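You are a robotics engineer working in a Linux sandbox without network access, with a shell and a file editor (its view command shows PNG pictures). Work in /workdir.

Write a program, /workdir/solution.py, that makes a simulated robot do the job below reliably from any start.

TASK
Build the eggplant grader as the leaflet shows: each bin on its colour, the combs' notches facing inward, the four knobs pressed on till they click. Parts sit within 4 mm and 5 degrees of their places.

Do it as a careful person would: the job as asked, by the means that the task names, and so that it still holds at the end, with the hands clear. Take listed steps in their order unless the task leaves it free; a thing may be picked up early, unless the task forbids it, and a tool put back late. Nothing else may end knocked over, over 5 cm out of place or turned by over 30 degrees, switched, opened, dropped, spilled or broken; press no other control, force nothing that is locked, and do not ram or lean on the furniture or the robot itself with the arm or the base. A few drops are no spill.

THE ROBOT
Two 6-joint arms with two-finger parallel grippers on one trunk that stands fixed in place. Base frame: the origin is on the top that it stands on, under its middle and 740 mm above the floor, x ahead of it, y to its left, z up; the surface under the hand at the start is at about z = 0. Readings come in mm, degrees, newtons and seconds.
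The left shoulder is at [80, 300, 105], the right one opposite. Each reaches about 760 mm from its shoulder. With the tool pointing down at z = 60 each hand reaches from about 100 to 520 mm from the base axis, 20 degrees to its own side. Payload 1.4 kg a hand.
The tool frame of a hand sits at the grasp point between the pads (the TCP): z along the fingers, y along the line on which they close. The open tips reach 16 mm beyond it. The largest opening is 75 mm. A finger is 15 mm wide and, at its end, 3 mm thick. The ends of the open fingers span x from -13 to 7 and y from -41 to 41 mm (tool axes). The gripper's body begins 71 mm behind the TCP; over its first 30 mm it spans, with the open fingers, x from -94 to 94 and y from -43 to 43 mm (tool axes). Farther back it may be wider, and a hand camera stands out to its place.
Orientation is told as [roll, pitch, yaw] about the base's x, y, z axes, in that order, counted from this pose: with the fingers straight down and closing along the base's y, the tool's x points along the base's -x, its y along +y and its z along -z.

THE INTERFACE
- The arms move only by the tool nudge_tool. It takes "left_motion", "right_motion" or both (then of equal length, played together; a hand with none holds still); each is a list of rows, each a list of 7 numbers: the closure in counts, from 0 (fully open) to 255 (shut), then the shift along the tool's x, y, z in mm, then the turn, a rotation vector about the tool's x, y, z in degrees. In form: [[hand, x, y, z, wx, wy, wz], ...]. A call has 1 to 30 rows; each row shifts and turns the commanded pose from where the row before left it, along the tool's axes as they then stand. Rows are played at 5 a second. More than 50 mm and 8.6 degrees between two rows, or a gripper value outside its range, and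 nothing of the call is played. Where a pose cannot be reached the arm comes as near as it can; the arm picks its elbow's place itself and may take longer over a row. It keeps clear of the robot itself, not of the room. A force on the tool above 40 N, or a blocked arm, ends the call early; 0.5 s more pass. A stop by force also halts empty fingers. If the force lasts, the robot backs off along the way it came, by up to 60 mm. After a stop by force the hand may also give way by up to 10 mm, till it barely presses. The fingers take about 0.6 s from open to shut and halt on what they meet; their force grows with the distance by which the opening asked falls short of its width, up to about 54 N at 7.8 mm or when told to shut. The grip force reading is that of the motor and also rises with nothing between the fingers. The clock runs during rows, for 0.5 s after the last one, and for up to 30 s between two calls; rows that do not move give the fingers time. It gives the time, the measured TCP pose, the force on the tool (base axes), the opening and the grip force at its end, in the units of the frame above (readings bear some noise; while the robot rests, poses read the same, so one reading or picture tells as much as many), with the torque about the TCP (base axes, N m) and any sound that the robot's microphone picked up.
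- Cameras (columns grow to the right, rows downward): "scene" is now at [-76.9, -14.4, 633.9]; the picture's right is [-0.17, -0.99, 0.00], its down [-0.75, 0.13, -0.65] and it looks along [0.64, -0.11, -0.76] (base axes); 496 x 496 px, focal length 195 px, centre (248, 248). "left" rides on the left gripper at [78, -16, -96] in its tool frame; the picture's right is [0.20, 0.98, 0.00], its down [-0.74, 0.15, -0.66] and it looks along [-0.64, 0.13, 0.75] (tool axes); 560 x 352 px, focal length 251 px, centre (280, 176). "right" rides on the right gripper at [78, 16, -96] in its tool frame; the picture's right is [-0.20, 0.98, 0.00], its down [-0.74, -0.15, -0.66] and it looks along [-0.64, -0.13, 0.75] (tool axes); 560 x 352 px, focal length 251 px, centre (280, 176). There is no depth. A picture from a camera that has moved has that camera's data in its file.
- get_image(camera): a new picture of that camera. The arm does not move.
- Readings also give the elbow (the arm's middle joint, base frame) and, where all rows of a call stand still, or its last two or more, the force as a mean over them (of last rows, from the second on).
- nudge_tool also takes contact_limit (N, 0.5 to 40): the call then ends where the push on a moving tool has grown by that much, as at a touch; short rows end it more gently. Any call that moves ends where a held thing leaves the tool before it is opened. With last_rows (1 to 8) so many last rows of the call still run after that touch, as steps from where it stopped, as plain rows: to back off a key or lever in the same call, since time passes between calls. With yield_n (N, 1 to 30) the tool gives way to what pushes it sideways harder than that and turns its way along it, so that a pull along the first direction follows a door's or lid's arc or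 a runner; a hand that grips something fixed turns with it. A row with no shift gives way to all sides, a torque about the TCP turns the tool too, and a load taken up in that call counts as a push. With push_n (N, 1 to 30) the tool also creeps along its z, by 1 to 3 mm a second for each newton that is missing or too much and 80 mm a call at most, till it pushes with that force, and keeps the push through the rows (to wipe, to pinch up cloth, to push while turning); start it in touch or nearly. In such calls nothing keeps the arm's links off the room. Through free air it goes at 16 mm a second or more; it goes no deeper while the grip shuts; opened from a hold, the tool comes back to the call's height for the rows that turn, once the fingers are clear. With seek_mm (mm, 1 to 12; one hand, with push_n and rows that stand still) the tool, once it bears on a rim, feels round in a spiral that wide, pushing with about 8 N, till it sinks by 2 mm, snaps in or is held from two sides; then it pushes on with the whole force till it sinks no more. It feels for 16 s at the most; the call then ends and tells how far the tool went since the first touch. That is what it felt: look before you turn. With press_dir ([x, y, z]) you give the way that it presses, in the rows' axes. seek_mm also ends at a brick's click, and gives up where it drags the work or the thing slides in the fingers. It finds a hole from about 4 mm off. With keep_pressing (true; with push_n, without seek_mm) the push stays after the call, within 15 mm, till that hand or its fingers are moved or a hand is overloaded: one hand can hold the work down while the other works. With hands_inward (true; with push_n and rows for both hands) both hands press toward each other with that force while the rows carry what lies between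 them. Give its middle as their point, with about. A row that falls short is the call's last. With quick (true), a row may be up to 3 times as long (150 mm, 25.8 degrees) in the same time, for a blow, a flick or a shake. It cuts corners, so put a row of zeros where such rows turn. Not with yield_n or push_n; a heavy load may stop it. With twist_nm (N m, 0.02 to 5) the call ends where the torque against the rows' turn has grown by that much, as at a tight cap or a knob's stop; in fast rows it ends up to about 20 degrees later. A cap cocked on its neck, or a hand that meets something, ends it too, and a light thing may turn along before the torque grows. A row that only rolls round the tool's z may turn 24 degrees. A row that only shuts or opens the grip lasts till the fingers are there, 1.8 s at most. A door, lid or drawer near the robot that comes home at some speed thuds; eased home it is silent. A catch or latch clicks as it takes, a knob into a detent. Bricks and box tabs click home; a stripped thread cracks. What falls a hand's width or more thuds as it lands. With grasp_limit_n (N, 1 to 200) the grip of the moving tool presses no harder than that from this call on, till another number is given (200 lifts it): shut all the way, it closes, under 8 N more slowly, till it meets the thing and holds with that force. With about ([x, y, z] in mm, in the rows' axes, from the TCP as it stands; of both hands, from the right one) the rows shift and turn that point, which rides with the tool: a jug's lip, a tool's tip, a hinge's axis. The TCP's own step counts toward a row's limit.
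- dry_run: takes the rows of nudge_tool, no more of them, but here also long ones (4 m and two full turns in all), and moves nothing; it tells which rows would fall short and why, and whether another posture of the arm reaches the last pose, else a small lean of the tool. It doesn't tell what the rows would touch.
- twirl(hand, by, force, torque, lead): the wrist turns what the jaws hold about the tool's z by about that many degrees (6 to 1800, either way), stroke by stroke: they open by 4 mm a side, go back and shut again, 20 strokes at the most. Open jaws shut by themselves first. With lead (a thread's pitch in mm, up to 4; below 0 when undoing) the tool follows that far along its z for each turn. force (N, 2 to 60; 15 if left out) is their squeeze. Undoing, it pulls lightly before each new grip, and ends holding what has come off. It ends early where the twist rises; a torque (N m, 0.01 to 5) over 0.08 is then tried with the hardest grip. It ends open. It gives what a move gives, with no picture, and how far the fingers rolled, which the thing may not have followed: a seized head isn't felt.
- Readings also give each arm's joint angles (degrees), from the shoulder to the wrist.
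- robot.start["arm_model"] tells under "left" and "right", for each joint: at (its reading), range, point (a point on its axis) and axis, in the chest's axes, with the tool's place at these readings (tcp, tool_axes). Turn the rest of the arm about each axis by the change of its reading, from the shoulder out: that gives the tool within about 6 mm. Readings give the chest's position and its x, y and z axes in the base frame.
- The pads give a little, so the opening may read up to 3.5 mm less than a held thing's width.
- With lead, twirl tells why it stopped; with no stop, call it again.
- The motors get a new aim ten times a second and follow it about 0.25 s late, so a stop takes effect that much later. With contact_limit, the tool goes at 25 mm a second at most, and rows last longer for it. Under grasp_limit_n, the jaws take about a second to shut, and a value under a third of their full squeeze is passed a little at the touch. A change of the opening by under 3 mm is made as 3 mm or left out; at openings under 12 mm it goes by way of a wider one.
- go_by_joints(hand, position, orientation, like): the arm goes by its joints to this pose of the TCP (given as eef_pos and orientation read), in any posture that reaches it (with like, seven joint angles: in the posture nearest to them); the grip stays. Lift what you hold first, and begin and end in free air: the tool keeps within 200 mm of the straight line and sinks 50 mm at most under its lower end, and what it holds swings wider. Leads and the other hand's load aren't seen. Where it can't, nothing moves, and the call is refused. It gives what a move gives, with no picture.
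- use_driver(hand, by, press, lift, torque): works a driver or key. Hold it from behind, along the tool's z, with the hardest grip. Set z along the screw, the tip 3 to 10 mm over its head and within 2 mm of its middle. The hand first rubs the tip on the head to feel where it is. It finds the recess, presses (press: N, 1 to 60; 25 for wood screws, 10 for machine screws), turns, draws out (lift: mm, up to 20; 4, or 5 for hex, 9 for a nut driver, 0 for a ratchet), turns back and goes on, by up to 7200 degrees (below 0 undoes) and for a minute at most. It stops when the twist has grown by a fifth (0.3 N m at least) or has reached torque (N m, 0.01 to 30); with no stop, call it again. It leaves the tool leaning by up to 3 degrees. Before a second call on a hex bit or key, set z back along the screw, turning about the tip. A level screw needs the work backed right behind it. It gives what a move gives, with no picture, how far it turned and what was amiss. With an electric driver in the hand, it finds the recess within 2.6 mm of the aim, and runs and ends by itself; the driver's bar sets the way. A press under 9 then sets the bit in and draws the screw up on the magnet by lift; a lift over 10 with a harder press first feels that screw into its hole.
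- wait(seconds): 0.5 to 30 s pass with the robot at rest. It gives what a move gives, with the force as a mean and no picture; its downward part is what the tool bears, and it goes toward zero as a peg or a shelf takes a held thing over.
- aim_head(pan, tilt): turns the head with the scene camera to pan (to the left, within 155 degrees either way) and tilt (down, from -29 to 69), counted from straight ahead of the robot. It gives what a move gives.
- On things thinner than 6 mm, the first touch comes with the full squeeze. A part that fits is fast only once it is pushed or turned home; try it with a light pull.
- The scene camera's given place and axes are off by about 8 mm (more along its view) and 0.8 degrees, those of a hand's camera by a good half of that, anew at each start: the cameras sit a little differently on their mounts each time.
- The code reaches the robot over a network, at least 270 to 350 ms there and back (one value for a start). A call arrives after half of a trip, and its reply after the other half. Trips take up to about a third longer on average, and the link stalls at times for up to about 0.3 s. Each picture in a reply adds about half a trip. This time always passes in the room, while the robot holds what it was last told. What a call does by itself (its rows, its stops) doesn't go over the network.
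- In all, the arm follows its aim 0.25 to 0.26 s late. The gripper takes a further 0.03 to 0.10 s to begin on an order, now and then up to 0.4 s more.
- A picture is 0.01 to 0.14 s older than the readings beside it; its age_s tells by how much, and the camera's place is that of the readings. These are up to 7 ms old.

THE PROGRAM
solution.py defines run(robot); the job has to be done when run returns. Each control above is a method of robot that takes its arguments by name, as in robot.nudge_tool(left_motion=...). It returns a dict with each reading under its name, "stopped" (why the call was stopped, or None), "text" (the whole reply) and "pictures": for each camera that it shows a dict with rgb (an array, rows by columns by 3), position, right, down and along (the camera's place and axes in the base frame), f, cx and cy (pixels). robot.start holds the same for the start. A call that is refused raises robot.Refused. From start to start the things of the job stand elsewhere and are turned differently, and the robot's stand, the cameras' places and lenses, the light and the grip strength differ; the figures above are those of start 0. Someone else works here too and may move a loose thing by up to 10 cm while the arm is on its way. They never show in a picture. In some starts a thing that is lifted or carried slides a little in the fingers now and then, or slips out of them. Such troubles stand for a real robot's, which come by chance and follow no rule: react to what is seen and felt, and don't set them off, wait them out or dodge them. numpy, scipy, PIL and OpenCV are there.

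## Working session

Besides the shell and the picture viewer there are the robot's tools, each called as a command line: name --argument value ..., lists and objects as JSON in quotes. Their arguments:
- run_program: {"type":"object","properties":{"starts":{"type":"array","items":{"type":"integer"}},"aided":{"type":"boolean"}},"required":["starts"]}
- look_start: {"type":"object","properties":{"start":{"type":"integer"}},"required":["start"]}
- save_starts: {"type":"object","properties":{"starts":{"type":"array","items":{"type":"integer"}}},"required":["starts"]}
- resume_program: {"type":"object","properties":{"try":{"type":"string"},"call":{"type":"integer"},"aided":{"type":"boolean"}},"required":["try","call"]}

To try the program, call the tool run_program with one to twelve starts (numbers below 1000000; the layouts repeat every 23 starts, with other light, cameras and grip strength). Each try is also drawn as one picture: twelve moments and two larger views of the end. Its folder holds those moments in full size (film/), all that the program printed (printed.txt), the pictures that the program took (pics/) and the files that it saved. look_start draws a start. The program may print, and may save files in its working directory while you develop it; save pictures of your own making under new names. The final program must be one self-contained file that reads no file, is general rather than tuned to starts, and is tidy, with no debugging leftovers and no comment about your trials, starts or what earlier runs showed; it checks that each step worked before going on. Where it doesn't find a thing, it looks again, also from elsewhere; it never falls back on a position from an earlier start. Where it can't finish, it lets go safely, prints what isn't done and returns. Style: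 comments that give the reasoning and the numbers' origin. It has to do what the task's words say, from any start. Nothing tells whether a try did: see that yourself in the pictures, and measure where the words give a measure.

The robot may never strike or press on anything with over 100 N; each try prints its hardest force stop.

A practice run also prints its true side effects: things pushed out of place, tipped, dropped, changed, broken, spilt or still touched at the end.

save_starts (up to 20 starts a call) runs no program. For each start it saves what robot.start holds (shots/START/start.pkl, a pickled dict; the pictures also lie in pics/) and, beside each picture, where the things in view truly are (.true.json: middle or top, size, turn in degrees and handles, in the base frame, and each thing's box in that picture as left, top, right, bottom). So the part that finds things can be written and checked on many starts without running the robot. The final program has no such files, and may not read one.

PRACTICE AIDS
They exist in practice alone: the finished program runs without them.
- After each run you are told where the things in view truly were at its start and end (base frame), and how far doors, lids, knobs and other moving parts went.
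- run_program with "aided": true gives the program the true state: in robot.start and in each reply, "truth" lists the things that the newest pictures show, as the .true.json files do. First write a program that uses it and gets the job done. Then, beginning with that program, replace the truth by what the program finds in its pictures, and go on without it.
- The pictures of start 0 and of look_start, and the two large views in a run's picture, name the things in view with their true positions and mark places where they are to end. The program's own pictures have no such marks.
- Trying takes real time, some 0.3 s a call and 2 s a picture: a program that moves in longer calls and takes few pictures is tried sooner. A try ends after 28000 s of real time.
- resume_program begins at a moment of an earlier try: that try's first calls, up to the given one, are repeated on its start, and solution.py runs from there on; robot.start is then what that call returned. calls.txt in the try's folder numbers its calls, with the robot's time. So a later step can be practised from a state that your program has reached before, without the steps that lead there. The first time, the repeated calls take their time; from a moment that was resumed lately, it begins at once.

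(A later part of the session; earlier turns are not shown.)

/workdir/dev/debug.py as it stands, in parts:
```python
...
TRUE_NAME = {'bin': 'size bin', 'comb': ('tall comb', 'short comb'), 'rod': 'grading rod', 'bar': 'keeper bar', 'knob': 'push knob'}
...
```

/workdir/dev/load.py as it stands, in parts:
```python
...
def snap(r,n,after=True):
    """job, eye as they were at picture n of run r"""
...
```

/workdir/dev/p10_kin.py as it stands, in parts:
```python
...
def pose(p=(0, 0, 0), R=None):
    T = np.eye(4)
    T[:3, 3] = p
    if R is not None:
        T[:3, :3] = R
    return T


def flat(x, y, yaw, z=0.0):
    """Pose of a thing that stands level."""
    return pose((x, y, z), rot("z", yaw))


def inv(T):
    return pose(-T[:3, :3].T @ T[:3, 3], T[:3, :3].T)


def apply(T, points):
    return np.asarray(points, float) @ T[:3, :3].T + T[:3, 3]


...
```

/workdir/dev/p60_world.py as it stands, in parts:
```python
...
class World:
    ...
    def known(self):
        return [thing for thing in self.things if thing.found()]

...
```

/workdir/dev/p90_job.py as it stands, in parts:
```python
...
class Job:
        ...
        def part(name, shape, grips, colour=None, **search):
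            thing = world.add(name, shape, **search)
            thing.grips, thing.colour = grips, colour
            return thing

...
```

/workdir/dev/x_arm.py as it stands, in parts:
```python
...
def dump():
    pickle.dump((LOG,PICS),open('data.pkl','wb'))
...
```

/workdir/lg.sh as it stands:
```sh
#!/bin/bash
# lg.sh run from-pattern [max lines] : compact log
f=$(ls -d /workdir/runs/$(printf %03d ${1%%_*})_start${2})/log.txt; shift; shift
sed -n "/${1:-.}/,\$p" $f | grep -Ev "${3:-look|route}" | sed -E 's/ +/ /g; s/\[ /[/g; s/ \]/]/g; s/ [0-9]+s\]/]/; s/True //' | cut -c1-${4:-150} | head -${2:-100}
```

run_program --starts '[0,22,25,26,28,29,32,34,38,41,43,35]' --aided true

```text
start 0: the program ran to its end; ended at 868 s after 330 calls; force stops 0; side effects: none; picture: runs/027_start0/film.png
truly, at the start (base frame, mm): grader base middle [340.0, -113.0, 16.0], turned -90.0 degrees; size bin middle [221.0, -436.0, 20.0], turned 83.0 degrees; size bin middle [313.0, -337.0, 20.0], turned -99.0 degrees; size bin middle [372.0, -554.0, 20.0], turned -86.0 degrees; size bin middle [535.0, -525.0, 20.0], turned 28.0 degrees; tall comb middle [294.0, 179.0, 72.0], turned -82.0 degrees; keeper bar middle [291.0, 252.0, 7.0], turned -93.0 degrees; short comb middle [302.0, 125.0, 60.0], turned -82.0 degrees; keeper bar middle [228.0, 321.0, 7.0], turned 79.0 degrees; grading rod middle [522.0, 238.0, 18.0], turned 176.0 degrees; grading rod middle [553.0, 236.0, 18.0], turned 176.0 degrees; grading rod middle [584.0, 234.0, 18.0], turned 176.0 degrees; grading rod middle [615.0, 232.0, 18.0], turned 176.0 degrees; push knob middle [490.0, -319.0, 9.0], turned 126.0 degrees; push knob middle [240.0, -563.0, 9.0], turned 131.0 degrees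; push knob middle [489.0, -131.0, 9.0], turned 65.0 degrees
truly, at the end (base frame, mm): grader base middle [340.0, -113.0, 16.0], turned -90.0 degrees; size bin middle [268.0, -409.0, 20.0], turned 87.0 degrees; size bin middle [315.0, -337.0, 20.0], turned -98.0 degrees; size bin middle [372.0, -554.0, 20.0], turned -86.0 degrees; size bin middle [535.0, -525.0, 20.0], turned 28.0 degrees; tall comb middle [289.0, 178.0, 72.0], turned -81.0 degrees; keeper bar middle [288.0, 250.0, 7.0], turned -91.0 degrees; short comb middle [321.0, 128.0, 30.0], turned -36.0 degrees; keeper bar middle [235.0, 340.0, 8.0], turned 94.0 degrees; grading rod middle [522.0, 238.0, 18.0], turned 176.0 degrees; grading rod middle [552.0, 237.0, 18.0], turned 176.0 degrees; grading rod middle [587.0, 227.0, 20.0], turned 166.0 degrees; grading rod middle [615.0, 232.0, 18.0], turned 176.0 degrees; push knob middle [241.0, -562.0, 9.0], turned 131.0 degrees; push knob middle [505.0, -59.0, 9.0], turned 154.0 degrees; comb holder middle [298.0, 152.0, 11.0], turned -81.0 degrees
drops 12 calls 330

start 22: the program ran to its end; ended at 891 s after 329 calls; force stops 0; side effects: none; picture: runs/027_start22/film.png
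truly, at the start (base frame, mm): grader base middle [328.0, -86.0, 16.0], turned -91.0 degrees; size bin middle [236.0, -415.0, 20.0], turned -78.0 degrees; size bin middle [256.0, -315.0, 20.0], turned -90.0 degrees; size bin middle [258.0, -566.0, 20.0], turned -25.0 degrees; size bin middle [561.0, -488.0, 20.0], turned 157.0 degrees; tall comb middle [322.0, 207.0, 72.0], turned -113.0 degrees; keeper bar middle [348.0, 390.0, 7.0], turned 100.0 degrees; short comb middle [300.0, 157.0, 60.0], turned -113.0 degrees; keeper bar middle [287.0, 309.0, 7.0], turned -102.0 degrees; grading rod middle [521.0, 242.0, 18.0], turned -164.0 degrees; grading rod middle [550.0, 251.0, 18.0], turned -164.0 degrees; grading rod middle [580.0, 259.0, 18.0], turned -164.0 degrees; grading rod middle [610.0, 268.0, 18.0], turned -164.0 degrees; push knob middle [471.0, -296.0, 9.0], turned 131.0 degrees; push knob middle [382.0, -395.0, 9.0], turned 6.0 degrees; push knob middle [377.0, -446.0, 9.0], turned 122.0 degrees
truly, at the end (base frame, mm): grader base middle [328.0, -86.0, 16.0], turned -91.0 degrees; size bin middle [239.0, -420.0, 20.0], turned -75.0 degrees; size bin middle [263.0, -337.0, 20.0], turned -84.0 degrees; size bin middle [258.0, -566.0, 20.0], turned -25.0 degrees; size bin middle [561.0, -488.0, 20.0], turned 157.0 degrees; tall comb middle [371.0, 220.0, 72.0], turned -115.0 degrees; keeper bar middle [345.0, 391.0, 7.0], turned 100.0 degrees; short comb middle [195.0, 206.0, 66.0], turned -73.0 degrees; keeper bar middle [286.0, 309.0, 7.0], turned -102.0 degrees; grading rod middle [521.0, 242.0, 18.0], turned -164.0 degrees; grading rod middle [550.0, 251.0, 18.0], turned -163.0 degrees; grading rod middle [581.0, 260.0, 18.0], turned -163.0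 degrees; grading rod middle [610.0, 268.0, 18.0], turned -164.0 degrees; push knob middle [471.0, -297.0, 9.0], turned 131.0 degrees; push knob middle [383.0, -395.0, 9.0], turned 6.0 degrees; push knob middle [453.0, -397.0, 9.0], turned 85.0 degrees
drops 12 calls 329

start 25: the program ran to its end; ended at 847 s after 316 calls; force stops 0; side effects: none; picture: runs/027_start25/film.png
truly, at the start (base frame, mm): grader base middle [313.0, -98.0, 16.0], turned -94.0 degrees; size bin middle [441.0, -473.0, 20.0], turned -4.0 degrees; size bin middle [213.0, -344.0, 20.0], turned -81.0 degrees; size bin middle [313.0, -545.0, 20.0], turned 172.0 degrees; size bin middle [611.0, -484.0, 20.0], turned 21.0 degrees; tall comb middle [302.0, 173.0, 72.0], turned -87.0 degrees; keeper bar middle [349.0, 231.0, 7.0], turned -86.0 degrees; short comb middle [304.0, 119.0, 60.0], turned -87.0 degrees; keeper bar middle [306.0, 357.0, 7.0], turned 38.0 degrees; grading rod middle [548.0, 238.0, 18.0], turned 173.0 degrees; grading rod middle [579.0, 234.0, 18.0], turned 173.0 degrees; grading rod middle [610.0, 230.0, 18.0], turned 173.0 degrees; grading rod middle [640.0, 226.0, 18.0], turned 173.0 degrees; push knob middle [465.0, -348.0, 9.0], turned 174.0 degrees; push knob middle [410.0, -324.0, 9.0], turned -148.0 degrees; comb holder middle [303.0, 146.0, 11.0], turned -87.0 degrees
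truly, at the end (base frame, mm): grader base middle [313.0, -98.0, 16.0], turned -94.0 degrees; size bin middle [453.0, -449.0, 20.0], turned 1.0 degrees; size bin middle [279.0, -303.0, 20.0], turned -103.0 degrees; size bin middle [313.0, -545.0, 20.0], turned 172.0 degrees; size bin middle [611.0, -484.0, 20.0], turned 21.0 degrees; tall comb middle [308.0, 270.0, 22.0], turned -138.0 degrees; keeper bar middle [349.0, 231.0, 7.0], turned -86.0 degrees; short comb middle [337.0, -135.0, 67.0], turned -91.0 degrees; keeper bar middle [308.0, 358.0, 7.0], turned 40.0 degrees; grading rod middle [549.0, 238.0, 18.0], turned 173.0 degrees; grading rod middle [492.0, 92.0, 5.0], turned 176.0 degrees; grading rod middle [591.0, 190.0, 22.0], turned 173.0 degrees; grading rod middle [641.0, 226.0, 18.0], turned 173.0 degrees; push knob middle [455.0, -349.0, 9.0], turned 175.0 degrees; push knob middle [470.0, 4.0, 9.0], turned 156.0 degrees; push knob middle [239.0, -437.0, 9.0], turned -143.0 degrees
truly, parts that move: desk fan speed dial turns from 0 (shut) to 120 (open) degrees: 0 at the start, 0 to 0 on the way, 0 at the end
drops 11 calls 316

start 26: the program ran to its end; ended at 884 s after 333 calls; force stops 0; side effects: none; picture: runs/027_start26/film.png
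truly, at the start (base frame, mm): grader base middle [363.0, -64.0, 16.0], turned -89.0 degrees; size bin middle [210.0, -381.0, 20.0], turned -77.0 degrees; size bin middle [318.0, -284.0, 20.0], turned -86.0 degrees; size bin middle [272.0, -534.0, 20.0], turned 79.0 degrees; size bin middle [625.0, -414.0, 20.0], turned 130.0 degrees; tall comb middle [327.0, 214.0, 72.0], turned -87.0 degrees; keeper bar middle [247.0, 330.0, 7.0], turned -95.0 degrees; short comb middle [330.0, 160.0, 60.0], turned -87.0 degrees; keeper bar middle [402.0, 375.0, 7.0], turned -6.0 degrees; grading rod middle [507.0, 316.0, 18.0], turned 165.0 degrees; grading rod middle [537.0, 308.0, 18.0], turned 165.0 degrees; grading rod middle [567.0, 299.0, 18.0], turned 165.0 degrees; grading rod middle [596.0, 291.0, 18.0], turned 165.0 degrees; push knob middle [471.0, -329.0, 9.0], turned -174.0 degrees; push knob middle [474.0, -268.0, 9.0], turned 105.0 degrees; push knob middle [507.0, -175.0, 9.0], turned -90.0 degrees
truly, at the end (base frame, mm): 
drops 12 calls 333

start 28: the program ran to its end; ended at 956 s after 347 calls; force stops 0; side effects: none; picture: runs/027_start28/film.png
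truly, at the start (base frame, mm): grader base middle [349.0, -101.0, 16.0], turned -91.0 degrees; size bin middle [286.0, -411.0, 20.0], turned -87.0 degrees; size bin middle [278.0, -311.0, 20.0], turned -90.0 degrees; size bin middle [539.0, -557.0, 20.0], turned -156.0 degrees; size bin middle [261.0, -539.0, 20.0], turned 103.0 degrees; tall comb middle [319.0, 187.0, 72.0], turned -89.0 degrees; keeper bar middle [339.0, 343.0, 7.0], turned 70.0 degrees; short comb middle [320.0, 133.0, 60.0], turned -89.0 degrees; keeper bar middle [344.0, 259.0, 7.0], turned 83.0 degrees; grading rod middle [518.0, 220.0, 18.0], turned -173.0 degrees; grading rod middle [549.0, 223.0, 18.0], turned -173.0 degrees; grading rod middle [580.0, 227.0, 18.0], turned -173.0 degrees; grading rod middle [611.0, 230.0, 18.0], turned -173.0 degrees; push knob middle [434.0, -378.0, 9.0], turned 165.0 degrees; push knob middle [457.0, -310.0, 9.0], turned -9.0 degrees; push knob middle [178.0, -66.0, 9.0], turned 71.0 degrees
truly, at the end (base frame, mm): grader base middle [349.0, -101.0, 16.0], turned -91.0 degrees; size bin middle [290.0, -411.0, 20.0], turned -87.0 degrees; size bin middle [278.0, -331.0, 20.0], turned -87.0 degrees; size bin middle [539.0, -557.0, 20.0], turned -156.0 degrees; size bin middle [261.0, -539.0, 20.0], turned 103.0 degrees; tall comb middle [315.0, 187.0, 72.0], turned -89.0 degrees; keeper bar middle [381.0, 295.0, 7.0], turned 65.0 degrees; short comb middle [319.0, 133.0, 60.0], turned -89.0 degrees; keeper bar middle [343.0, 259.0, 8.0], turned -12.0 degrees; grading rod middle [519.0, 220.0, 18.0], turned -173.0 degrees; grading rod middle [549.0, 224.0, 18.0], turned 7.0 degrees; grading rod middle [579.0, 227.0, 18.0], turned 7.0 degrees; grading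 rod middle [611.0, 231.0, 18.0], turned -173.0 degrees; push knob middle [310.0, -239.0, 36.0], turned -142.0 degrees; push knob middle [464.0, -321.0, 9.0], turned -8.0 degrees; push knob middle [116.0, 103.0, 9.0], turned 6.0 degrees
drops 12 calls 347

start 29: the program ran to its end; ended at 877 s after 327 calls; force stops 0; side effects: none; picture: runs/027_start29/film.png
truly, at the start (base frame, mm): grader base middle [309.0, -105.0, 16.0], turned -89.0 degrees; size bin middle [254.0, -433.0, 20.0], turned -81.0 degrees; size bin middle [215.0, -327.0, 20.0], turned 79.0 degrees; size bin middle [466.0, -570.0, 20.0], turned -151.0 degrees; size bin middle [525.0, -433.0, 20.0], turned -90.0 degrees; tall comb middle [306.0, 169.0, 72.0], turned -85.0 degrees; keeper bar middle [328.0, 234.0, 7.0], turned -90.0 degrees; short comb middle [311.0, 115.0, 60.0], turned -85.0 degrees; keeper bar middle [335.0, 369.0, 7.0], turned -151.0 degrees; grading rod middle [497.0, 284.0, 18.0], turned 164.0 degrees; grading rod middle [526.0, 276.0, 18.0], turned 164.0 degrees; grading rod middle [556.0, 267.0, 18.0], turned 164.0 degrees; grading rod middle [586.0, 259.0, 18.0], turned 164.0 degrees; push knob middle [213.0, -535.0, 9.0], turned 34.0 degrees; push knob middle [461.0, -41.0, 9.0], turned -130.0 degrees; push knob middle [493.0, -228.0, 9.0], turned -137.0 degrees
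truly, at the end (base frame, mm): grader base middle [309.0, -105.0, 16.0], turned -89.0 degrees; size bin middle [254.0, -438.0, 20.0], turned -81.0 degrees; size bin middle [219.0, -327.0, 20.0], turned 77.0 degrees; size bin middle [466.0, -570.0, 20.0], turned -151.0 degrees; size bin middle [525.0, -433.0, 20.0], turned -90.0 degrees; tall comb middle [337.0, 264.0, 17.0], turned 85.0 degrees; keeper bar middle [334.0, 228.0, 7.0], turned -95.0 degrees; short comb middle [316.0, 103.0, 74.0], turned -87.0 degrees; keeper bar middle [346.0, 372.0, 7.0], turned -130.0 degrees; grading rod middle [497.0, 284.0, 18.0], turned 164.0 degrees; grading rod middle [534.0, 275.0, 22.0], turned -16.0 degrees; grading rod middle [556.0, 265.0, 18.0], turned 164.0 degrees; grading rod middle [586.0, 258.0, 18.0], turned 164.0 degrees; push knob middle [203.0, -527.0, 9.0], turned 34.0 degrees; push knob middle [460.0, -36.0, 9.0], turned -130.0 degrees; push knob middle [467.0, -217.0, 9.0], turned -113.0 degrees
drops 12 calls 327

start 32: the program ran to its end; ended at 740 s after 270 calls; force stops 0; side effects: none; picture: runs/027_start32/film.png
truly, at the start (base frame, mm): grader base middle [216.0, 4.0, 16.0], turned 91.0 degrees; size bin middle [266.0, -319.0, 20.0], turned -82.0 degrees; size bin middle [282.0, -214.0, 20.0], turned -87.0 degrees; size bin middle [226.0, -468.0, 20.0], turned 118.0 degrees; size bin middle [527.0, -414.0, 20.0], turned 154.0 degrees; tall comb middle [273.0, 282.0, 72.0], turned -81.0 degrees; keeper bar middle [330.0, 343.0, 7.0], turned -90.0 degrees; short comb middle [280.0, 229.0, 60.0], turned -81.0 degrees; keeper bar middle [276.0, 400.0, 7.0], turned 86.0 degrees; grading rod middle [574.0, 351.0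, 18.0], turned 155.0 degrees; grading rod middle [602.0, 338.0, 18.0], turned 155.0 degrees; grading rod middle [630.0, 325.0, 18.0], turned 155.0 degrees; grading rod middle [658.0, 312.0, 18.0], turned 155.0 degrees; push knob middle [446.0, 64.0, 9.0], turned -88.0 degrees; push knob middle [383.0, 65.0, 9.0], turned 146.0 degrees; push knob middle [460.0, -264.0, 9.0], turned 173.0 degrees
truly, at the end (base frame, mm): grader base middle [216.0, 4.0, 16.0], turned 91.0 degrees; size bin middle [266.0, -319.0, 20.0], turned -82.0 degrees; size bin middle [282.0, -214.0, 20.0], turned -87.0 degrees; size bin middle [228.0, -477.0, 20.0], turned 117.0 degrees; size bin middle [521.0, -413.0, 20.0], turned 156.0 degrees; tall comb middle [275.0, 294.0, 72.0], turned -82.0 degrees; keeper bar middle [330.0, 343.0, 7.0], turned -90.0 degrees; short comb middle [260.0, 186.0, 43.0], turned -119.0 degrees; keeper bar middle [273.0, 400.0, 7.0], turned 89.0 degrees; grading rod middle [574.0, 351.0, 18.0], turned 155.0 degrees; grading rod middle [622.0, 330.0, 22.0], turned -25.0 degrees; grading rod middle [630.0, 325.0, 18.0], turned 155.0 degrees; grading rod middle [658.0, 312.0, 18.0], turned 155.0 degrees; push knob middle [447.0, 64.0, 9.0], turned -88.0 degrees; push knob middle [430.0, 100.0, 9.0], turned 148.0 degrees; push knob middle [441.0, -180.0, 9.0], turned -134.0 degrees
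drops 9 calls 270

start 34: the program ran to its end; ended at 906 s after 334 calls; force stops 0; side effects: none; picture: runs/027_start34/film.png
truly, at the start (base frame, mm): grader base middle [320.0, -112.0, 16.0], turned -156.0 degrees; size bin middle [291.0, -403.0, 20.0], turned -92.0 degrees; size bin middle [300.0, -327.0, 20.0], turned -90.0 degrees; size bin middle [249.0, -570.0, 20.0], turned -19.0 degrees; size bin middle [574.0, -487.0, 20.0], turned -84.0 degrees; tall comb middle [316.0, 163.0, 72.0], turned -98.0 degrees; keeper bar middle [225.0, 248.0, 7.0], turned -85.0 degrees; short comb middle [309.0, 109.0, 60.0], turned -98.0 degrees; keeper bar middle [323.0, 329.0, 7.0], turned -93.0 degrees; grading rod middle [542.0, 248.0, 18.0], turned 175.0 degrees; grading rod middle [573.0, 246.0, 18.0], turned 175.0 degrees; grading rod middle [604.0, 243.0, 18.0], turned 175.0 degrees; grading rod middle [635.0, 240.0, 18.0], turned 175.0 degrees; push knob middle [420.0, -504.0, 9.0], turned 105.0 degrees; push knob middle [463.0, -365.0, 9.0], turned -94.0 degrees; push knob middle [424.0, -328.0, 9.0], turned -162.0 degrees
truly, at the end (base frame, mm): 
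drops 12 calls 334

start 38: the program ran to its end; ended at 845 s after 309 calls; force stops 0; side effects: none; picture: runs/027_start38/film.png
truly, at the start (base frame, mm): grader base middle [392.0, -107.0, 16.0], turned -86.0 degrees; size bin middle [114.0, -478.0, 20.0], turned -38.0 degrees; size bin middle [278.0, -357.0, 20.0], turned -101.0 degrees; size bin middle [283.0, -512.0, 20.0], turned 27.0 degrees; size bin middle [496.0, -523.0, 20.0], turned -157.0 degrees; tall comb middle [222.0, 191.0, 72.0], turned -71.0 degrees; keeper bar middle [242.0, 283.0, 7.0], turned -84.0 degrees; short comb middle [239.0, 140.0, 60.0], turned -71.0 degrees; keeper bar middle [245.0, 409.0, 7.0], turned 112.0 degrees; grading rod middle [523.0, 265.0, 18.0], turned 157.0 degrees; grading rod middle [551.0, 253.0, 18.0], turned 157.0 degrees; grading rod middle [580.0, 241.0, 18.0], turned 157.0 degrees; grading rod middle [608.0, 229.0, 18.0], turned 157.0 degrees; push knob middle [453.0, -348.0, 9.0], turned -156.0 degrees; push knob middle [393.0, -413.0, 9.0], turned -135.0 degrees; push knob middle [626.0, -398.0, 9.0], turned -64.0 degrees
truly, at the end (base frame, mm): grader base middle [392.0, -107.0, 16.0], turned -86.0 degrees; size bin middle [162.0, -478.0, 20.0], turned -29.0 degrees; size bin middle [274.0, -376.0, 20.0], turned -101.0 degrees; size bin middle [283.0, -512.0, 20.0], turned 27.0 degrees; size bin middle [496.0, -523.0, 20.0], turned -157.0 degrees; tall comb middle [235.0, 282.0, 18.0], turned 99.0 degrees; keeper bar middle [294.0, 252.0, 7.0], turned 96.0 degrees; short comb middle [236.0, 140.0, 60.0], turned -71.0 degrees; keeper bar middle [300.0, 393.0, 7.0], turned 95.0 degrees; grading rod middle [523.0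, 266.0, 18.0], turned 157.0 degrees; grading rod middle [551.0, 253.0, 18.0], turned 157.0 degrees; grading rod middle [582.0, 229.0, 20.0], turned 149.0 degrees; grading rod middle [608.0, 229.0, 18.0], turned 157.0 degrees; push knob middle [504.0, -359.0, 9.0], turned -166.0 degrees; push knob middle [393.0, -414.0, 9.0], turned -135.0 degrees; push knob middle [132.0, -86.0, 9.0], turned 32.0 degrees
drops 11 calls 309

start 41: the program ran to its end; ended at 642 s after 247 calls; force stops 0; side effects: none; picture: runs/027_start41/film.png
truly, at the start (base frame, mm): grader base middle [355.0, -102.0, 16.0], turned -90.0 degrees; size bin middle [270.0, -414.0, 20.0], turned -91.0 degrees; size bin middle [319.0, -311.0, 20.0], turned -90.0 degrees; size bin middle [266.0, -557.0, 20.0], turned 36.0 degrees; size bin middle [473.0, -525.0, 20.0], turned 150.0 degrees; tall comb middle [336.0, 166.0, 72.0], turned -94.0 degrees; keeper bar middle [106.0, 153.0, 7.0], turned -88.0 degrees; short comb middle [332.0, 112.0, 60.0], turned -94.0 degrees; keeper bar middle [256.0, 292.0, 7.0], turned -117.0 degrees; grading rod middle [527.0, 266.0, 18.0], turned 167.0 degrees; grading rod middle [557.0, 259.0, 18.0], turned 167.0 degrees; grading rod middle [587.0, 252.0, 18.0], turned 167.0 degrees; grading rod middle [617.0, 245.0, 18.0], turned 167.0 degrees; push knob middle [504.0, -231.0, 9.0], turned -112.0 degrees; push knob middle [132.0, -198.0, 9.0], turned 158.0 degrees; push knob middle [424.0, -377.0, 9.0], turned 35.0 degrees
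truly, at the end (base frame, mm): grader base middle [355.0, -102.0, 16.0], turned -90.0 degrees; size bin middle [270.0, -414.0, 20.0], turned -91.0 degrees; size bin middle [319.0, -311.0, 20.0], turned -90.0 degrees; size bin middle [266.0, -557.0, 20.0], turned 36.0 degrees; size bin middle [473.0, -525.0, 20.0], turned 150.0 degrees; tall comb middle [332.0, 166.0, 72.0], turned -94.0 degrees; keeper bar middle [106.0, 153.0, 7.0], turned -88.0 degrees; short comb middle [328.0, 71.0, 37.0], turned -90.0 degrees; keeper bar middle [278.0, 290.0, 7.0], turned -97.0 degrees; grading rod middle [527.0, 266.0, 18.0], turned 167.0 degrees; grading rod middle [552.0, 215.0, 19.0], turned -8.0 degrees; grading rod middle [586.0, 251.0, 18.0], turned 167.0 degrees; grading rod middle [618.0, 245.0, 18.0], turned 167.0 degrees; push knob middle [503.0, -230.0, 9.0], turned -113.0 degrees; push knob middle [216.0, -220.0, 9.0], turned 146.0 degrees; push knob middle [425.0, -375.0, 9.0], turned 35.0 degrees
drops 5 calls 247

start 43: the program ran to its end; ended at 772 s after 301 calls; force stops 0; side effects: none; picture: runs/027_start43/film.png
truly, at the start (base frame, mm): grader base middle [355.0, -102.0, 16.0], turned -90.0 degrees; size bin middle [286.0, -410.0, 20.0], turned -97.0 degrees; size bin middle [362.0, -321.0, 20.0], turned -88.0 degrees; size bin middle [182.0, -565.0, 20.0], turned 68.0 degrees; size bin middle [560.0, -459.0, 20.0], turned 70.0 degrees; tall comb middle [299.0, 182.0, 72.0], turned -84.0 degrees; keeper bar middle [342.0, 247.0, 7.0], turned -87.0 degrees; short comb middle [305.0, 129.0, 60.0], turned -84.0 degrees; keeper bar middle [303.0, 372.0, 7.0], turned 35.0 degrees; grading rod middle [534.0, 276.0,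 18.0], turned 157.0 degrees; grading rod middle [562.0, 264.0, 18.0], turned 157.0 degrees; grading rod middle [591.0, 252.0, 18.0], turned 157.0 degrees; grading rod middle [619.0, 239.0, 18.0], turned 157.0 degrees; push knob middle [509.0, -252.0, 9.0], turned 110.0 degrees; push knob middle [446.0, -520.0, 9.0], turned -61.0 degrees; push knob middle [142.0, -204.0, 9.0], turned -145.0 degrees
truly, at the end (base frame, mm): grader base middle [355.0, -102.0, 16.0], turned -90.0 degrees; size bin middle [327.0, -379.0, 20.0], turned -90.0 degrees; size bin middle [362.0, -319.0, 20.0], turned -90.0 degrees; size bin middle [182.0, -565.0, 20.0], turned 68.0 degrees; size bin middle [560.0, -459.0, 20.0], turned 70.0 degrees; tall comb middle [300.0, 182.0, 72.0], turned -84.0 degrees; keeper bar middle [346.0, 246.0, 7.0], turned -86.0 degrees; short comb middle [359.0, -74.0, 25.0], turned 83.0 degrees; keeper bar middle [264.0, 344.0, 8.0], turned 15.0 degrees; grading rod middle [534.0, 276.0, 18.0], turned 157.0 degrees; grading rod middle [562.0, 264.0, 18.0], turned 156.0 degrees; grading rod middle [480.0, 107.0, 19.0], turned 106.0 degrees; grading rod middle [619.0, 239.0, 18.0], turned 157.0 degrees; push knob middle [521.0, -311.0, 9.0], turned 21.0 degrees; push knob middle [448.0, -520.0, 9.0], turned -61.0 degrees; push knob middle [142.0, -204.0, 9.0], turned -145.0 degrees
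drops 10 calls 301

start 35: the program ran to its end; ended at 864 s after 321 calls; force stops 0; side effects: none; picture: runs/027_start35/film.png
truly, at the start (base frame, mm): grader base middle [306.0, -101.0, 16.0], turned -82.0 degrees; size bin middle [192.0, -431.0, 20.0], turned -107.0 degrees; size bin middle [256.0, -332.0, 20.0], turned -91.0 degrees; size bin middle [220.0, -579.0, 20.0], turned 124.0 degrees; size bin middle [608.0, -486.0, 20.0], turned -86.0 degrees; tall comb middle [330.0, 170.0, 72.0], turned -90.0 degrees; keeper bar middle [341.0, 222.0, 7.0], turned -93.0 degrees; short comb middle [330.0, 116.0, 60.0], turned -90.0 degrees; keeper bar middle [382.0, 354.0, 7.0], turned 111.0 degrees; grading rod middle [545.0, 251.0, 18.0], turned 172.0 degrees; grading rod middle [575.0, 247.0, 18.0], turned 172.0 degrees; grading rod middle [606.0, 243.0, 18.0], turned 172.0 degrees; grading rod middle [637.0, 238.0, 18.0], turned 172.0 degrees; push knob middle [510.0, -352.0, 9.0], turned -145.0 degrees; push knob middle [474.0, -60.0, 9.0], turned -157.0 degrees; push knob middle [497.0, -511.0, 9.0], turned 75.0 degrees
truly, at the end (base frame, mm): grader base middle [306.0, -101.0, 16.0], turned -82.0 degrees; size bin middle [230.0, -423.0, 20.0], turned -106.0 degrees; size bin middle [308.0, -241.0, 52.0], turned -83.0 degrees; size bin middle [220.0, -579.0, 20.0], turned 124.0 degrees; size bin middle [608.0, -486.0, 20.0], turned -86.0 degrees; tall comb middle [333.0, 152.0, 74.0], turned -90.0 degrees; keeper bar middle [341.0, 222.0, 7.0], turned -93.0 degrees; short comb middle [322.0, 120.0, 72.0], turned -90.0 degrees; keeper bar middle [389.0, 355.0, 7.0], turned 118.0 degrees; grading rod middle [546.0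, 251.0, 18.0], turned 172.0 degrees; grading rod middle [581.0, 260.0, 20.0], turned -177.0 degrees; grading rod middle [607.0, 242.0, 18.0], turned 172.0 degrees; grading rod middle [638.0, 238.0, 18.0], turned 172.0 degrees; push knob middle [475.0, -61.0, 9.0], turned -155.0 degrees; push knob middle [456.0, -340.0, 9.0], turned 178.0 degrees; push knob middle [468.0, -290.0, 9.0], turned -74.0 degrees
drops 10 calls 321
```

```bash
cd /workdir; cat > dev/t_drops.py <<'E'
exec(open('/workdir/dev/load.py').read())
def drops(run=27):
    out=[]
    for d in sorted(glob.glob('/workdir/runs/%03d_start*'%run)):
        r='%d_%s'%(run,d.split('start')[1])
        for k in pickle.load(open(d+'/drops.pkl','rb')):
            k['run']=r
            if not k['snaps']: continue
            j,eye=snap(r,k['snaps'][0]);w=j.world;part=w.things[k['thing']];k['name']=part.name
            base=json.load(open('/workdir/shots/%d/pics/000_scene.true.json'%(int(r.split('_')[1])%23)))['things']
            b=[t for t in base if t['name']=='grader base'][0]
            for n in k['snaps']:
                t=pickle.load(open(d+'/snap/%03d.pkl'%n,'rb'))['truth'];t=t['things'] if isinstance(t,dict) else t
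                k.setdefault('all',[]).extend(t)
            M=w.things[1].pose()@inv(flat(*b['centre'][:2],b['yaw']))    # true -> belief
            names=TRUE_NAME[part.name.split()[-1]]
            if 'comb' in part.name: names='tall comb' if 'green' in part.name else 'short comb'
            others=[apply(t.pose(),(t.shape.low+t.shape.high)/2) for t in w.known() if t.name.split()[-1]==part.name.split()[-1]]
            others+=[o['true'] for o in out if o['run']==r and o['name'].split()[-1]==part.name.split()[-1] and o['true'] is not None and 'comb' not in part.name]
            c=[(np.linalg.norm((apply(M,t['centre'])-k['before'][:3,3])[:2]),i) for i,t in enumerate(k['all']) if t['name'] in names and all(np.linalg.norm(apply(M,t['centre'])-o)>7 for o in others)]
            k['t']=k['all'][min(c)[1]] if c else None;k['true']=apply(M,k['t']['centre']) if c else None;k['M']=M;del k['all']
            out.append(k)
    return out
if __name__=='__main__':
    D=drops();pickle.dump(D,open('/workdir/dev/drops27.pkl','wb'))
    for kind in ('knob','bar','rod','bin','comb'):
        print(kind)
        s=''
        for k in D:
            if k['name'].endswith(kind):
                s+='%s/%d %s h%.0f '%(k['run'][3:],k['snaps'][0],k['how'][0],k['before'][2,3])+('d%.0f t%d z%d-%d | '%(np.linalg.norm((k['true']-k['before'][:3,3])[:2]),k['t']['tilt'],*k['t']['foot_top_z']) if k['t'] else '? | ')
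        print(s)
E
OMP_NUM_THREADS=1 python3 dev/t_drops.py; for s in 41 32 43 35; do grep -E "skip|move None" runs/027_start$s/log.txt | cut -c1-100| tr '\n' ';'; echo; done
```

```text
knob
0/24 l h26 d9 t0 z0-19 | 0/31 t h99 d28 t88 z-4-22 | 0/38 l h38 d1 t0 z0-19 | 0/45 l h35 d6 t0 z0-19 | 22/24 l h43 d3 t0 z0-19 | 22/30 l h38 d2 t0 z0-19 | 22/37 l h33 d1 t0 z0-19 | 22/44 t h104 d96 t0 z0-19 | 25/26 l h38 d8 t0 z0-19 | 25/33 t h154 d131 t88 z-4-22 | 25/40 t h68 d59 t88 z-4-22 | 25/47 l h44 d3 t0 z0-19 | 26/24 l h32 ? | 26/31 t h57 d117 t90 z-4-23 | 26/38 l h39 ? | 26/45 t h88 ? | 28/26 t h149 d156 t86 z-4-22 | 28/33 l h28 d3 t0 z0-19 | 28/40 t h125 d38 t88 z-4-22 | 28/47 t h141 d27 t118 z21-50 | 29/23 l h36 d4 t0 z0-19 | 29/30 t h83 ? | 29/37 t h75 d16 t0 z0-19 | 29/44 l h29 d16 t0 z0-19 | 32/30 l h30 ? | 32/37 t h52 d35 t88 z-4-22 | 32/44 l h31 d1 t0 z0-19 | 34/24 t h86 d45 t88 z-4-22 | 34/31 t h72 d66 t88 z-4-22 | 34/38 l h40 d3 t0 z0-19 | 34/45 t h108 ? | 35/31 l h35 d2 t0 z0-19 | 35/38 l h26 d1 t0 z0-19 | 35/45 t h82 d51 t86 z-4-22 | 35/51 t h144 d36 t0 z0-19 | 38/25 t h144 d150 t88 z-4-22 | 38/32 t h74 d120 t90 z-1-20 | 38/39 l h43 d3 t0 z0-19 | 43/28 l h39 d2 t0 z0-19 | 43/35 t h102 ? | 43/42 t h69 d86 t88 z-4-22 | 
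bar
0/52 l h59 d5 t0 z0-14 | 0/59 l h60 d14 t90 z0-16 | 22/51 l h33 d4 t0 z0-14 | 22/57 l h40 d3 t0 z0-14 | 25/54 t h52 d22 t0 z0-14 | 26/52 l h31 ? | 26/59 t h73 ? | 28/54 t h130 d38 t0 z0-14 | 28/61 l h66 d4 t90 z0-16 | 29/51 t h78 d21 t0 z0-14 | 29/58 t h130 d17 t0 z0-14 | 32/51 l h35 d1 t0 z0-14 | 34/52 t h55 d39 t0 z0-14 | 34/59 t h160 d47 t8 z0-43 | 35/58 t h102 d13 t0 z0-14 | 38/46 t h159 d23 t180 z0-14 | 38/53 t h118 d25 t0 z0-14 | 41/33 t h92 d27 t0 z0-14 | 43/49 l h38 d51 t90 z0-16 | 43/55 l h91 d2 t0 z0-14 | 
rod
0/65 t h96 d20 t91 z11-29 | 0/71 l h57 d4 t90 z12-24 | 22/64 l h44 d1 t90 z12-24 | 22/71 l h54 d6 t90 z12-24 | 25/61 t h128 d45 t90 z-1-11 | 25/68 t h103 d43 t90 z16-28 | 26/66 l h44 ? | 26/73 l h58 ? | 28/68 t h115 d6 t90 z11-25 | 28/75 l h50 d5 t90 z13-23 | 29/65 t h118 d3 t90 z15-29 | 29/71 l h43 d11 t90 z11-25 | 32/57 l h81 d20 t90 z16-28 | 34/66 t h139 d57 t79 z-2-67 | 34/73 t h139 d11 t90 z12-24 | 35/67 l h68 d4 t89 z11-29 | 38/59 l h48 d3 t90 z11-25 | 38/65 t h116 d10 t91 z10-30 | 41/40 t h44 d4 t90 z12-24 | 41/46 t h107 d26 t91 z10-28 | 43/61 l h62 d3 t90 z12-24 | 43/68 t h150 d23 t96 z-2-40 | 
bin
0/78 t h60 d48 t0 z0-40 | 0/85 l h42 d6 t0 z0-40 | 22/77 l h43 d2 t0 z0-40 | 22/84 l h37 d22 t0 z0-40 | 25/75 t h49 d37 t0 z0-40 | 25/82 t h72 d81 t0 z0-40 | 26/79 t h66 ? | 26/86 t h45 ? | 28/82 l h31 d6 t0 z0-40 | 28/89 l h33 d19 t0 z0-40 | 29/77 l h30 d4 t0 z0-40 | 29/84 t h45 d29 t0 z0-40 | 32/63 l h31 d6 t0 z0-40 | 32/69 l h44 d6 t0 z0-40 | 34/80 t h63 d49 t0 z0-40 | 34/87 t h53 d21 t0 z0-40 | 35/73 t h59 d40 t0 z0-40 | 35/80 t h68 d56 t0 z32-72 | 38/71 t h59 d57 t0 z0-40 | 38/78 l h44 d20 t0 z0-40 | 43/75 t h75 d44 t0 z0-40 | 
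comb
0/91 l h53 d6 t0 z8-137 | 0/98 t h124 d71 t90 z22-38 | 22/91 t h124 d22 t1 z6-138 | 22/98 t h39 d16 t24 z-1-132 | 25/89 t h134 d130 t90 z14-30 | 25/96 t h82 d45 t2 z12-122 | 26/93 t h66 ? | 26/99 l h60 ? | 28/96 l h52 d5 t0 z8-137 | 28/102 l h47 d2 t0 z8-112 | 29/91 t h142 d134 t102 z-5-38 | 29/97 t h89 d36 t0 z22-126 | 32/75 t h92 d48 t10 z8-137 | 32/81 t h86 d44 t64 z0-86 | 34/94 l h57 d14 t10 z8-137 | 34/100 l h52 d4 t0 z8-112 | 35/87 t h131 d6 t0 z22-151 | 35/93 l h47 d16 t12 z20-124 | 38/84 t h158 d24 t0 z22-151 | 38/90 l h51 d2 t0 z8-112 | 41/57 l h51 d1 t0 z8-137 | 41/63 l h46 d47 t80 z18-55 | 43/84 l h50 d5 t0 z8-137 | 43/91 t h224 d23 t90 z17-33 | 
[72 p23 154s] skip the hand does not get to the knob;[82 p25 166s] skip the hand does not get to the knob;[92 p27 178s] skip the hand does not get to the knob;[101 p29 189s] skip the hand does not get to the keeper bar;[186 p51 328s] skip the hand does not get to the yellow bin;[196 p53 338s] skip the hand does not get to the orange bin;
[164 p53 339s]  move None;[188 p59 380s]  move None;
[70 p24 149s] skip the hand does not get to the knob;[255 p80 446s] skip the fingers missed the orange bin;
[189 p61 375s]  move None;[200 p63 390s] skip the hand does not get to the rod;
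```

```bash
cd /workdir; ./lg.sh 27 41 "fingers left" 75 "xxxx" 190 | grep -v "found\|confirmed\|route" | head -52
```

```text
[13 p3] fingers left [2. 0. -0.2 0.4 -0.4 0.1]
[15 p4] fingers left [2.4 0.2 -0.4 0.4 -0.6 0.1]
[17 p5] fingers left [2.5 0.2 -0.3 0.4 -0.6 0.1]
[19 p6] align left 0.90 [-0.6 -1.3 0. -2.6 -1. 3.2] [359. -99.8 -0.]
[22 p7] align left 0.86 [-0.3 -1. -0.4 -2.5 -0.4 3.7] [360. -99.8 -0.]
[25 p8] align left 0.87 [-0.4 -0.5 -0.4 -2.5 -0.5 3.6] [359.9 -99.9 -0.]
[27 p9] fingers right [-2. 1.5 7. 0.2 0.2 0.5]
[29 p10] fingers right [-1.4 1.7 6.8 0.2 -0. 0.6]
[31 p11] fingers right [-1.4 1.7 7. 0.2 0. 0.6]
[33 p12] align right 0.83 [-0.7 0.4 -1.1 1.4 1.1 3.5] [359.1 -100.5 -0.]
[36 p13] align right 0.85 [-0.8 -0.6 0. 1.5 0.9 3.8] [356.3 -101.3 -0.]
[40 p14] align right 0.82 [-0.7 -0. -0.5 1.9 0.8 4.] [356.3 -100.9 -0.]
[42 p15] look scene leaflet base yellowb orangeb redbin bluebin combhol greenco whiteco rodrest rod rod rod rod keeperb keeperb knob knob knob knob 
[44 p16] look right base yellowb orangeb redbin bluebin whiteco rod rod knob 
[46 p17] look right leaflet base yellowb orangeb redbin knob knob 
[49 p18] look left leaflet base combhol greenco whiteco rod rod keeperb keeperb 
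[52 p19] look right leaflet base orangeb knob knob 
[55 p20] look right leaflet base knob knob 
[55 p20] move right cost 0.8 direct lean 23 grasp [0. 0. 10.5] lean 23
[58 p20] CALL nudge_tool None right hand out of reach, approached as far as the arm can: row 4 (row 4: the arm would meet the robot's body; short by 3.0 mm and 1.0 degrees)
[61 p21] look right leaflet base yellowb orangeb rod knob 
[61 p21] move right cost 1.6 direct lean 38 grasp [0. 0. 10.5] lean 38
[64 p22] look right leaflet bluebin knob 
[65 p22] go right err [3.1 8.7 3. -0.3 0.7 0.5] F [-0.8 1.1 0.3] w 36.3
[66 p23] look right leaflet bluebin knob 
[67 p23] go right err [4.9 2.6 6.7 -0.7 -0.2 0.3] F [-0.3 0.6 -0.2] w 36.3
[68 p23] go right err [2.9 3.2 5.2 -0.3 -0.1 0.4] F [-0.8 0.1 -0.2] w 36.3
[69 p23] go right err [3.3 3.7 5.7 -0.3 -0.2 0.3] F [-1. 0.4 -0.3] w 36.3
[70 p23] go right err [3.2 3.5 5.5 -0.4 -0.2 0.6] F [-1.6 0.2 0.2] w 36.3
[71 p23] go right err [3.7 4. 5.7 -0.1 -0.3 0.6] F [-1.3 0.2 0.] w 36.3
[72 p23] go right err [2.8 5.8 2. -0.1 0.6 0.4] F [1. 0.1 0.3] w 36.3
[72 p23] MISHAP the hand does not get to the knob
[72 p23] skip the hand does not get to the knob
[72 p23] move right cost 0.5 direct lean 15 grasp [0. 0. 9.] lean 15
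[74 p24] look right leaflet yellowb orangeb redbin bluebin knob 
[75 p24] go right err [3.2 4.3 2.4 -0.1 -0. 0.7] F [-0.7 0.1 0.4] w 36.3
[76 p25] look right leaflet yellowb orangeb redbin bluebin knob 
[77 p25] go right err [3.7 4.4 3.7 -0.3 0.1 0.7] F [-0.5 -0.3 0.8] w 36.3
[78 p25] go right err [3.7 4.4 4. -0.4 -0.1 0.6] F [0. -0.3 0.7] w 36.3
[79 p25] go right err [3.8 4.4 4.1 -0.4 -0.1 0.7] F [0.1 -0.7 0.2] w 36.3
[80 p25] go right err [3.7 4.4 4.1 -0.4 -0.1 0.7] F [-0.3 -0.4 -0.6] w 36.3
```

```bash
cd /workdir; grep -B12 -A3 "hand does not get" runs/026_start18/log.txt | sed -E 's/ +/ /g' | cut -c1-170 | head -40; echo; grep -B10 -A1 "MISHAP" runs/027_start43/log.txt | sed -E 's/ +/ /g' | cut -c1-170 | head -40;  grep -B10 -A1 "MISHAP" runs/027_start35/log.txt | sed -E 's/ +/ /g' | cut -c1-170 | head -20
```

```text
[464 p151 978s] route left 1 [290.6 300. 264.3]
[466 p151 982s] route right 2 [ 86.8 156.8 61.7]
[469 p152 988s] TRUE [-138. 0. 124.] z[117.0, 131.0] tilt 0 | est-true [-0.6 -0.3 0.1] z 116.9 131.4
[469 p152 988s] look right base orangeb redbin bluebin combhol rod keeperb 
[470 p152 990s] go right True err [-1.1 -1.6 -1.7 -0.2 0.1 0. ] F [ 0.5 -0.8 0.3] w 33.7
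[471 p153 991s] TRUE [-138. 0. 124.] z[117.0, 131.0] tilt 0 | est-true [-0.6 -0.3 0.2] z 116.9 131.4
[471 p153 991s] look right base redbin bluebin combhol keeperb 
[472 p153 992s] CALL nudge_tool None right hand out of reach, approached as far as the arm can: row 2 (row 2: the arm would meet the robot's body; short by 4.0 mm and 0.0
[472 p153 992s] go right False err [-3.4 -1.2 7.7 -0. 0.2 0.1] F [-0.3 -0.2 0.5] w 33.7
[473 p153 993s] CALL nudge_tool None right hand out of reach, approached as far as the arm can: row 1 (row 1: the arm would meet the robot's body; short by 11.0 mm and 0.
[473 p153 993s] go right False err [-5.6 -1.3 15.4 -0. 0.2 0.1] F [ 0.3 -0.7 -0.1] w 33.7
[474 p153 994s] go right True err [ 3.9 1.5 -2. -0.2 0. -0.5] F [-0.3 -0.2 0.1] w 33.7
[474 p153 994s] MISHAP the hand does not get to the keeper bar
[474 p153 994s] move right cost 3.7 direct lean 15 grasp [ 0. 0. 10.] lean 15
[474 p153 994s] route right None [112.4 157.1 61.2]
[474 p153 994s] route right None [112.4 157.1 61.2]

[65 p23 144s] look left leaflet base yellowb orangeb rod knob 
[66 p23 146s] CALL nudge_tool None left hand out of reach, approached as far as the arm can: row 4 (row 4: the arm would meet the robot's body; short by 5.0 mm and 0.0 de
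[66 p23 146s] go left False err [-1.5 2.3 7. 0.2 -0.4 0.3] F [-0.6 0. 0.3] w 35.7
[67 p24 147s] look left leaflet base yellowb orangeb knob 
[68 p24 147s] CALL nudge_tool None left hand out of reach, approached as far as the arm can: row 1 (row 1: the arm would meet the robot's body; short by 10.0 mm and 0.0 d
[68 p24 147s] go left False err [-7.5 4.9 20.1 0.2 -0.5 0.2] F [-0.1 -0.1 0. ] w 35.7
[69 p24 148s] CALL nudge_tool None left hand out of reach, approached as far as the arm can: row 1 (row 1: the arm would meet the robot's body; short by 12.0 mm and 0.0 d
[69 p24 148s] go left False err [-10.1 6.4 27.4 0.2 -0.5 0.2] F [-0.2 0.3 0.3] w 35.7
[70 p24 149s] CALL nudge_tool None left hand out of reach, approached as far as the arm can: row 1 (row 1: the arm would meet the robot's body; short by 9.0 mm and 0.0 de
[70 p24 149s] go left False err [ 15.3 -8.4 -41.5 0. 0. 0. ] F [-0.9 0.6 0.1] w 35.7
[70 p24 149s] MISHAP the hand does not get to the knob
[70 p24 149s] skip the hand does not get to the knob
--
[246 p78 431s] look right leaflet base yellowb orangeb bluebin rod rod keeperb keeperb knob knob knob 
[246 p78 431s] DROP yellow bin travel 0.49 [ 359.1 -348.9 74.6] [75, 76, 77, 78]
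[246 p78 431s] move right cost 0.0 direct lean 8 grasp [-26.4 0. 30. ] lean 8
[246 p78 431s] route right 1 [ 367.9 -348.2 77.3]
[248 p79 434s] look right leaflet base yellowb orangeb rod rod keeperb keeperb knob knob knob 
[249 p79 435s] go right True err [-1.3 -0.2 -1.5 0.3 0.1 -0.4] F [-0.2 -0.5 0. ] w 24.1
[250 p80 435s] look right leaflet base yellowb orangeb rod rod keeperb keeperb knob knob knob 
[251 p80 437s] go right True err [-0.6 -0.5 0.2 -0.2 -0.1 0.2] F [ 0.2 -0.4 0.3] w 24.1
[252 p80 438s] go right True err [-0.9 -0. -0.1 0.2 -0. -0.3] F [-0.1 0.9 1.5] w 24.1
[255 p80 446s] go right True err [ 1.4 -0.3 -0.3 -0.2 -0.1 0.3] F [-0.4 0.3 0. ] w 24.1
[255 p80 446s] MISHAP the fingers missed the orange bin
[255 p80 446s] skip the fingers missed the orange bin
[190 p61 380s] route left 1 [600.2 223.6 59.8]
[192 p62 382s] look left rodrest rod rod rod rod keeperb keeperb knob knob knob knob 
[193 p62 384s] go left True err [ 2.5 8.4 4.6 0.1 -0.7 0.9] F [ 0.2 -1.3 0.6] w 22.1
[194 p63 384s] look left rodrest rod rod rod rod keeperb knob knob knob knob 
[195 p63 385s] go left True err [ 1.9 5.2 3.4 -0.3 -0.4 0.6] F [-1. -0.5 -0.2] w 22.1
[196 p63 386s] go left True err [ 2.5 5.2 1.4 0.1 -0.4 0.5] F [1. 0. 0.8] w 22.1
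[197 p63 387s] go left True err [ 1.9 4.1 1.6 -0.2 -0.3 0.5] F [-0.3 -0.8 0.2] w 22.1
[198 p63 388s] go left True err [ 0.4 4.9 -0.5 0.3 0. 0.6] F [-0.5 0. 0.5] w 22.1
[199 p63 388s] go left True err [ 1.2 3.9 1.1 -0.1 -0. 0.3] F [-1.8 0.1 -0.9] w 22.1
[200 p63 390s] go left True err [ 2.5 11.3 -5.2 0. 0.4 1.2] F [-0.3 1.1 -0.8] w 22.1
[200 p63 390s] MISHAP the hand does not get to the rod
[200 p63 390s] skip the hand does not get to the rod
```

```bash
cd /workdir; sed -n '56,63p' runs/027_start41/calls.txt | cut -c1-260; grep -c . runs/027_start35/calls.txt; grep -n "CALL" runs/027_start35/log.txt | cut -c1-220; grep -h "out of reach" runs/02[4-7]_*/log.txt | sed -E 's/.*(left|right) hand out of reach.*\((row [0-9]+): ([^;]*);.*/\1 \3/' | sort | uniq -c; grep -c "out of reach" runs/02[4-7]_*/log.txt | grep -v ":0" | tr '\n' ' '; grep -l go_by runs/02[4-7]_*/calls.txt | tr '\n' ' '
```

```text
56 176.3 s nudge_tool
57 183.3 s nudge_tool
58 185.1 s nudge_tool
59 186.2 s go_by_joints
60 187.9 s nudge_tool
61 188.3 s get_image
62 196.2 s nudge_tool
63 197.7 s nudge_tool
321
164:[151 p50 304s] CALL nudge_tool None heard: thud
      6 left the arm would meet the robot's body
      3 right the arm would meet the robot's body
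runs/026_start18/log.txt:2 runs/027_start41/log.txt:3 runs/027_start43/log.txt:4 runs/024_start1/calls.txt runs/024_start2/calls.txt runs/024_start3/calls.txt runs/025_start2/calls.txt runs/025_start3/calls.txt runs/025_start4/calls.txt runs/025_start5/calls.txt runs/025_start6/calls.txt runs/025_start7/calls.txt runs/025_start8/calls.txt runs/025_start9/calls.txt runs/026_start10/calls.txt runs/026_start11/calls.txt runs/026_start12/calls.txt runs/026_start13/calls.txt runs/026_start14/calls.txt runs/026_start15/calls.txt runs/026_start16/calls.txt runs/026_start17/calls.txt runs/026_start18/calls.txt runs/026_start19/calls.txt runs/026_start20/calls.txt runs/026_start21/calls.txt runs/027_start0/calls.txt runs/027_start22/calls.txt runs/027_start25/calls.txt runs/027_start26/calls.txt runs/027_start28/calls.txt runs/027_start29/calls.txt runs/027_start32/calls.txt runs/027_start34/calls.txt runs/027_start35/calls.txt runs/027_start38/calls.txt runs/027_start41/calls.txt runs/027_start43/calls.txt 
```

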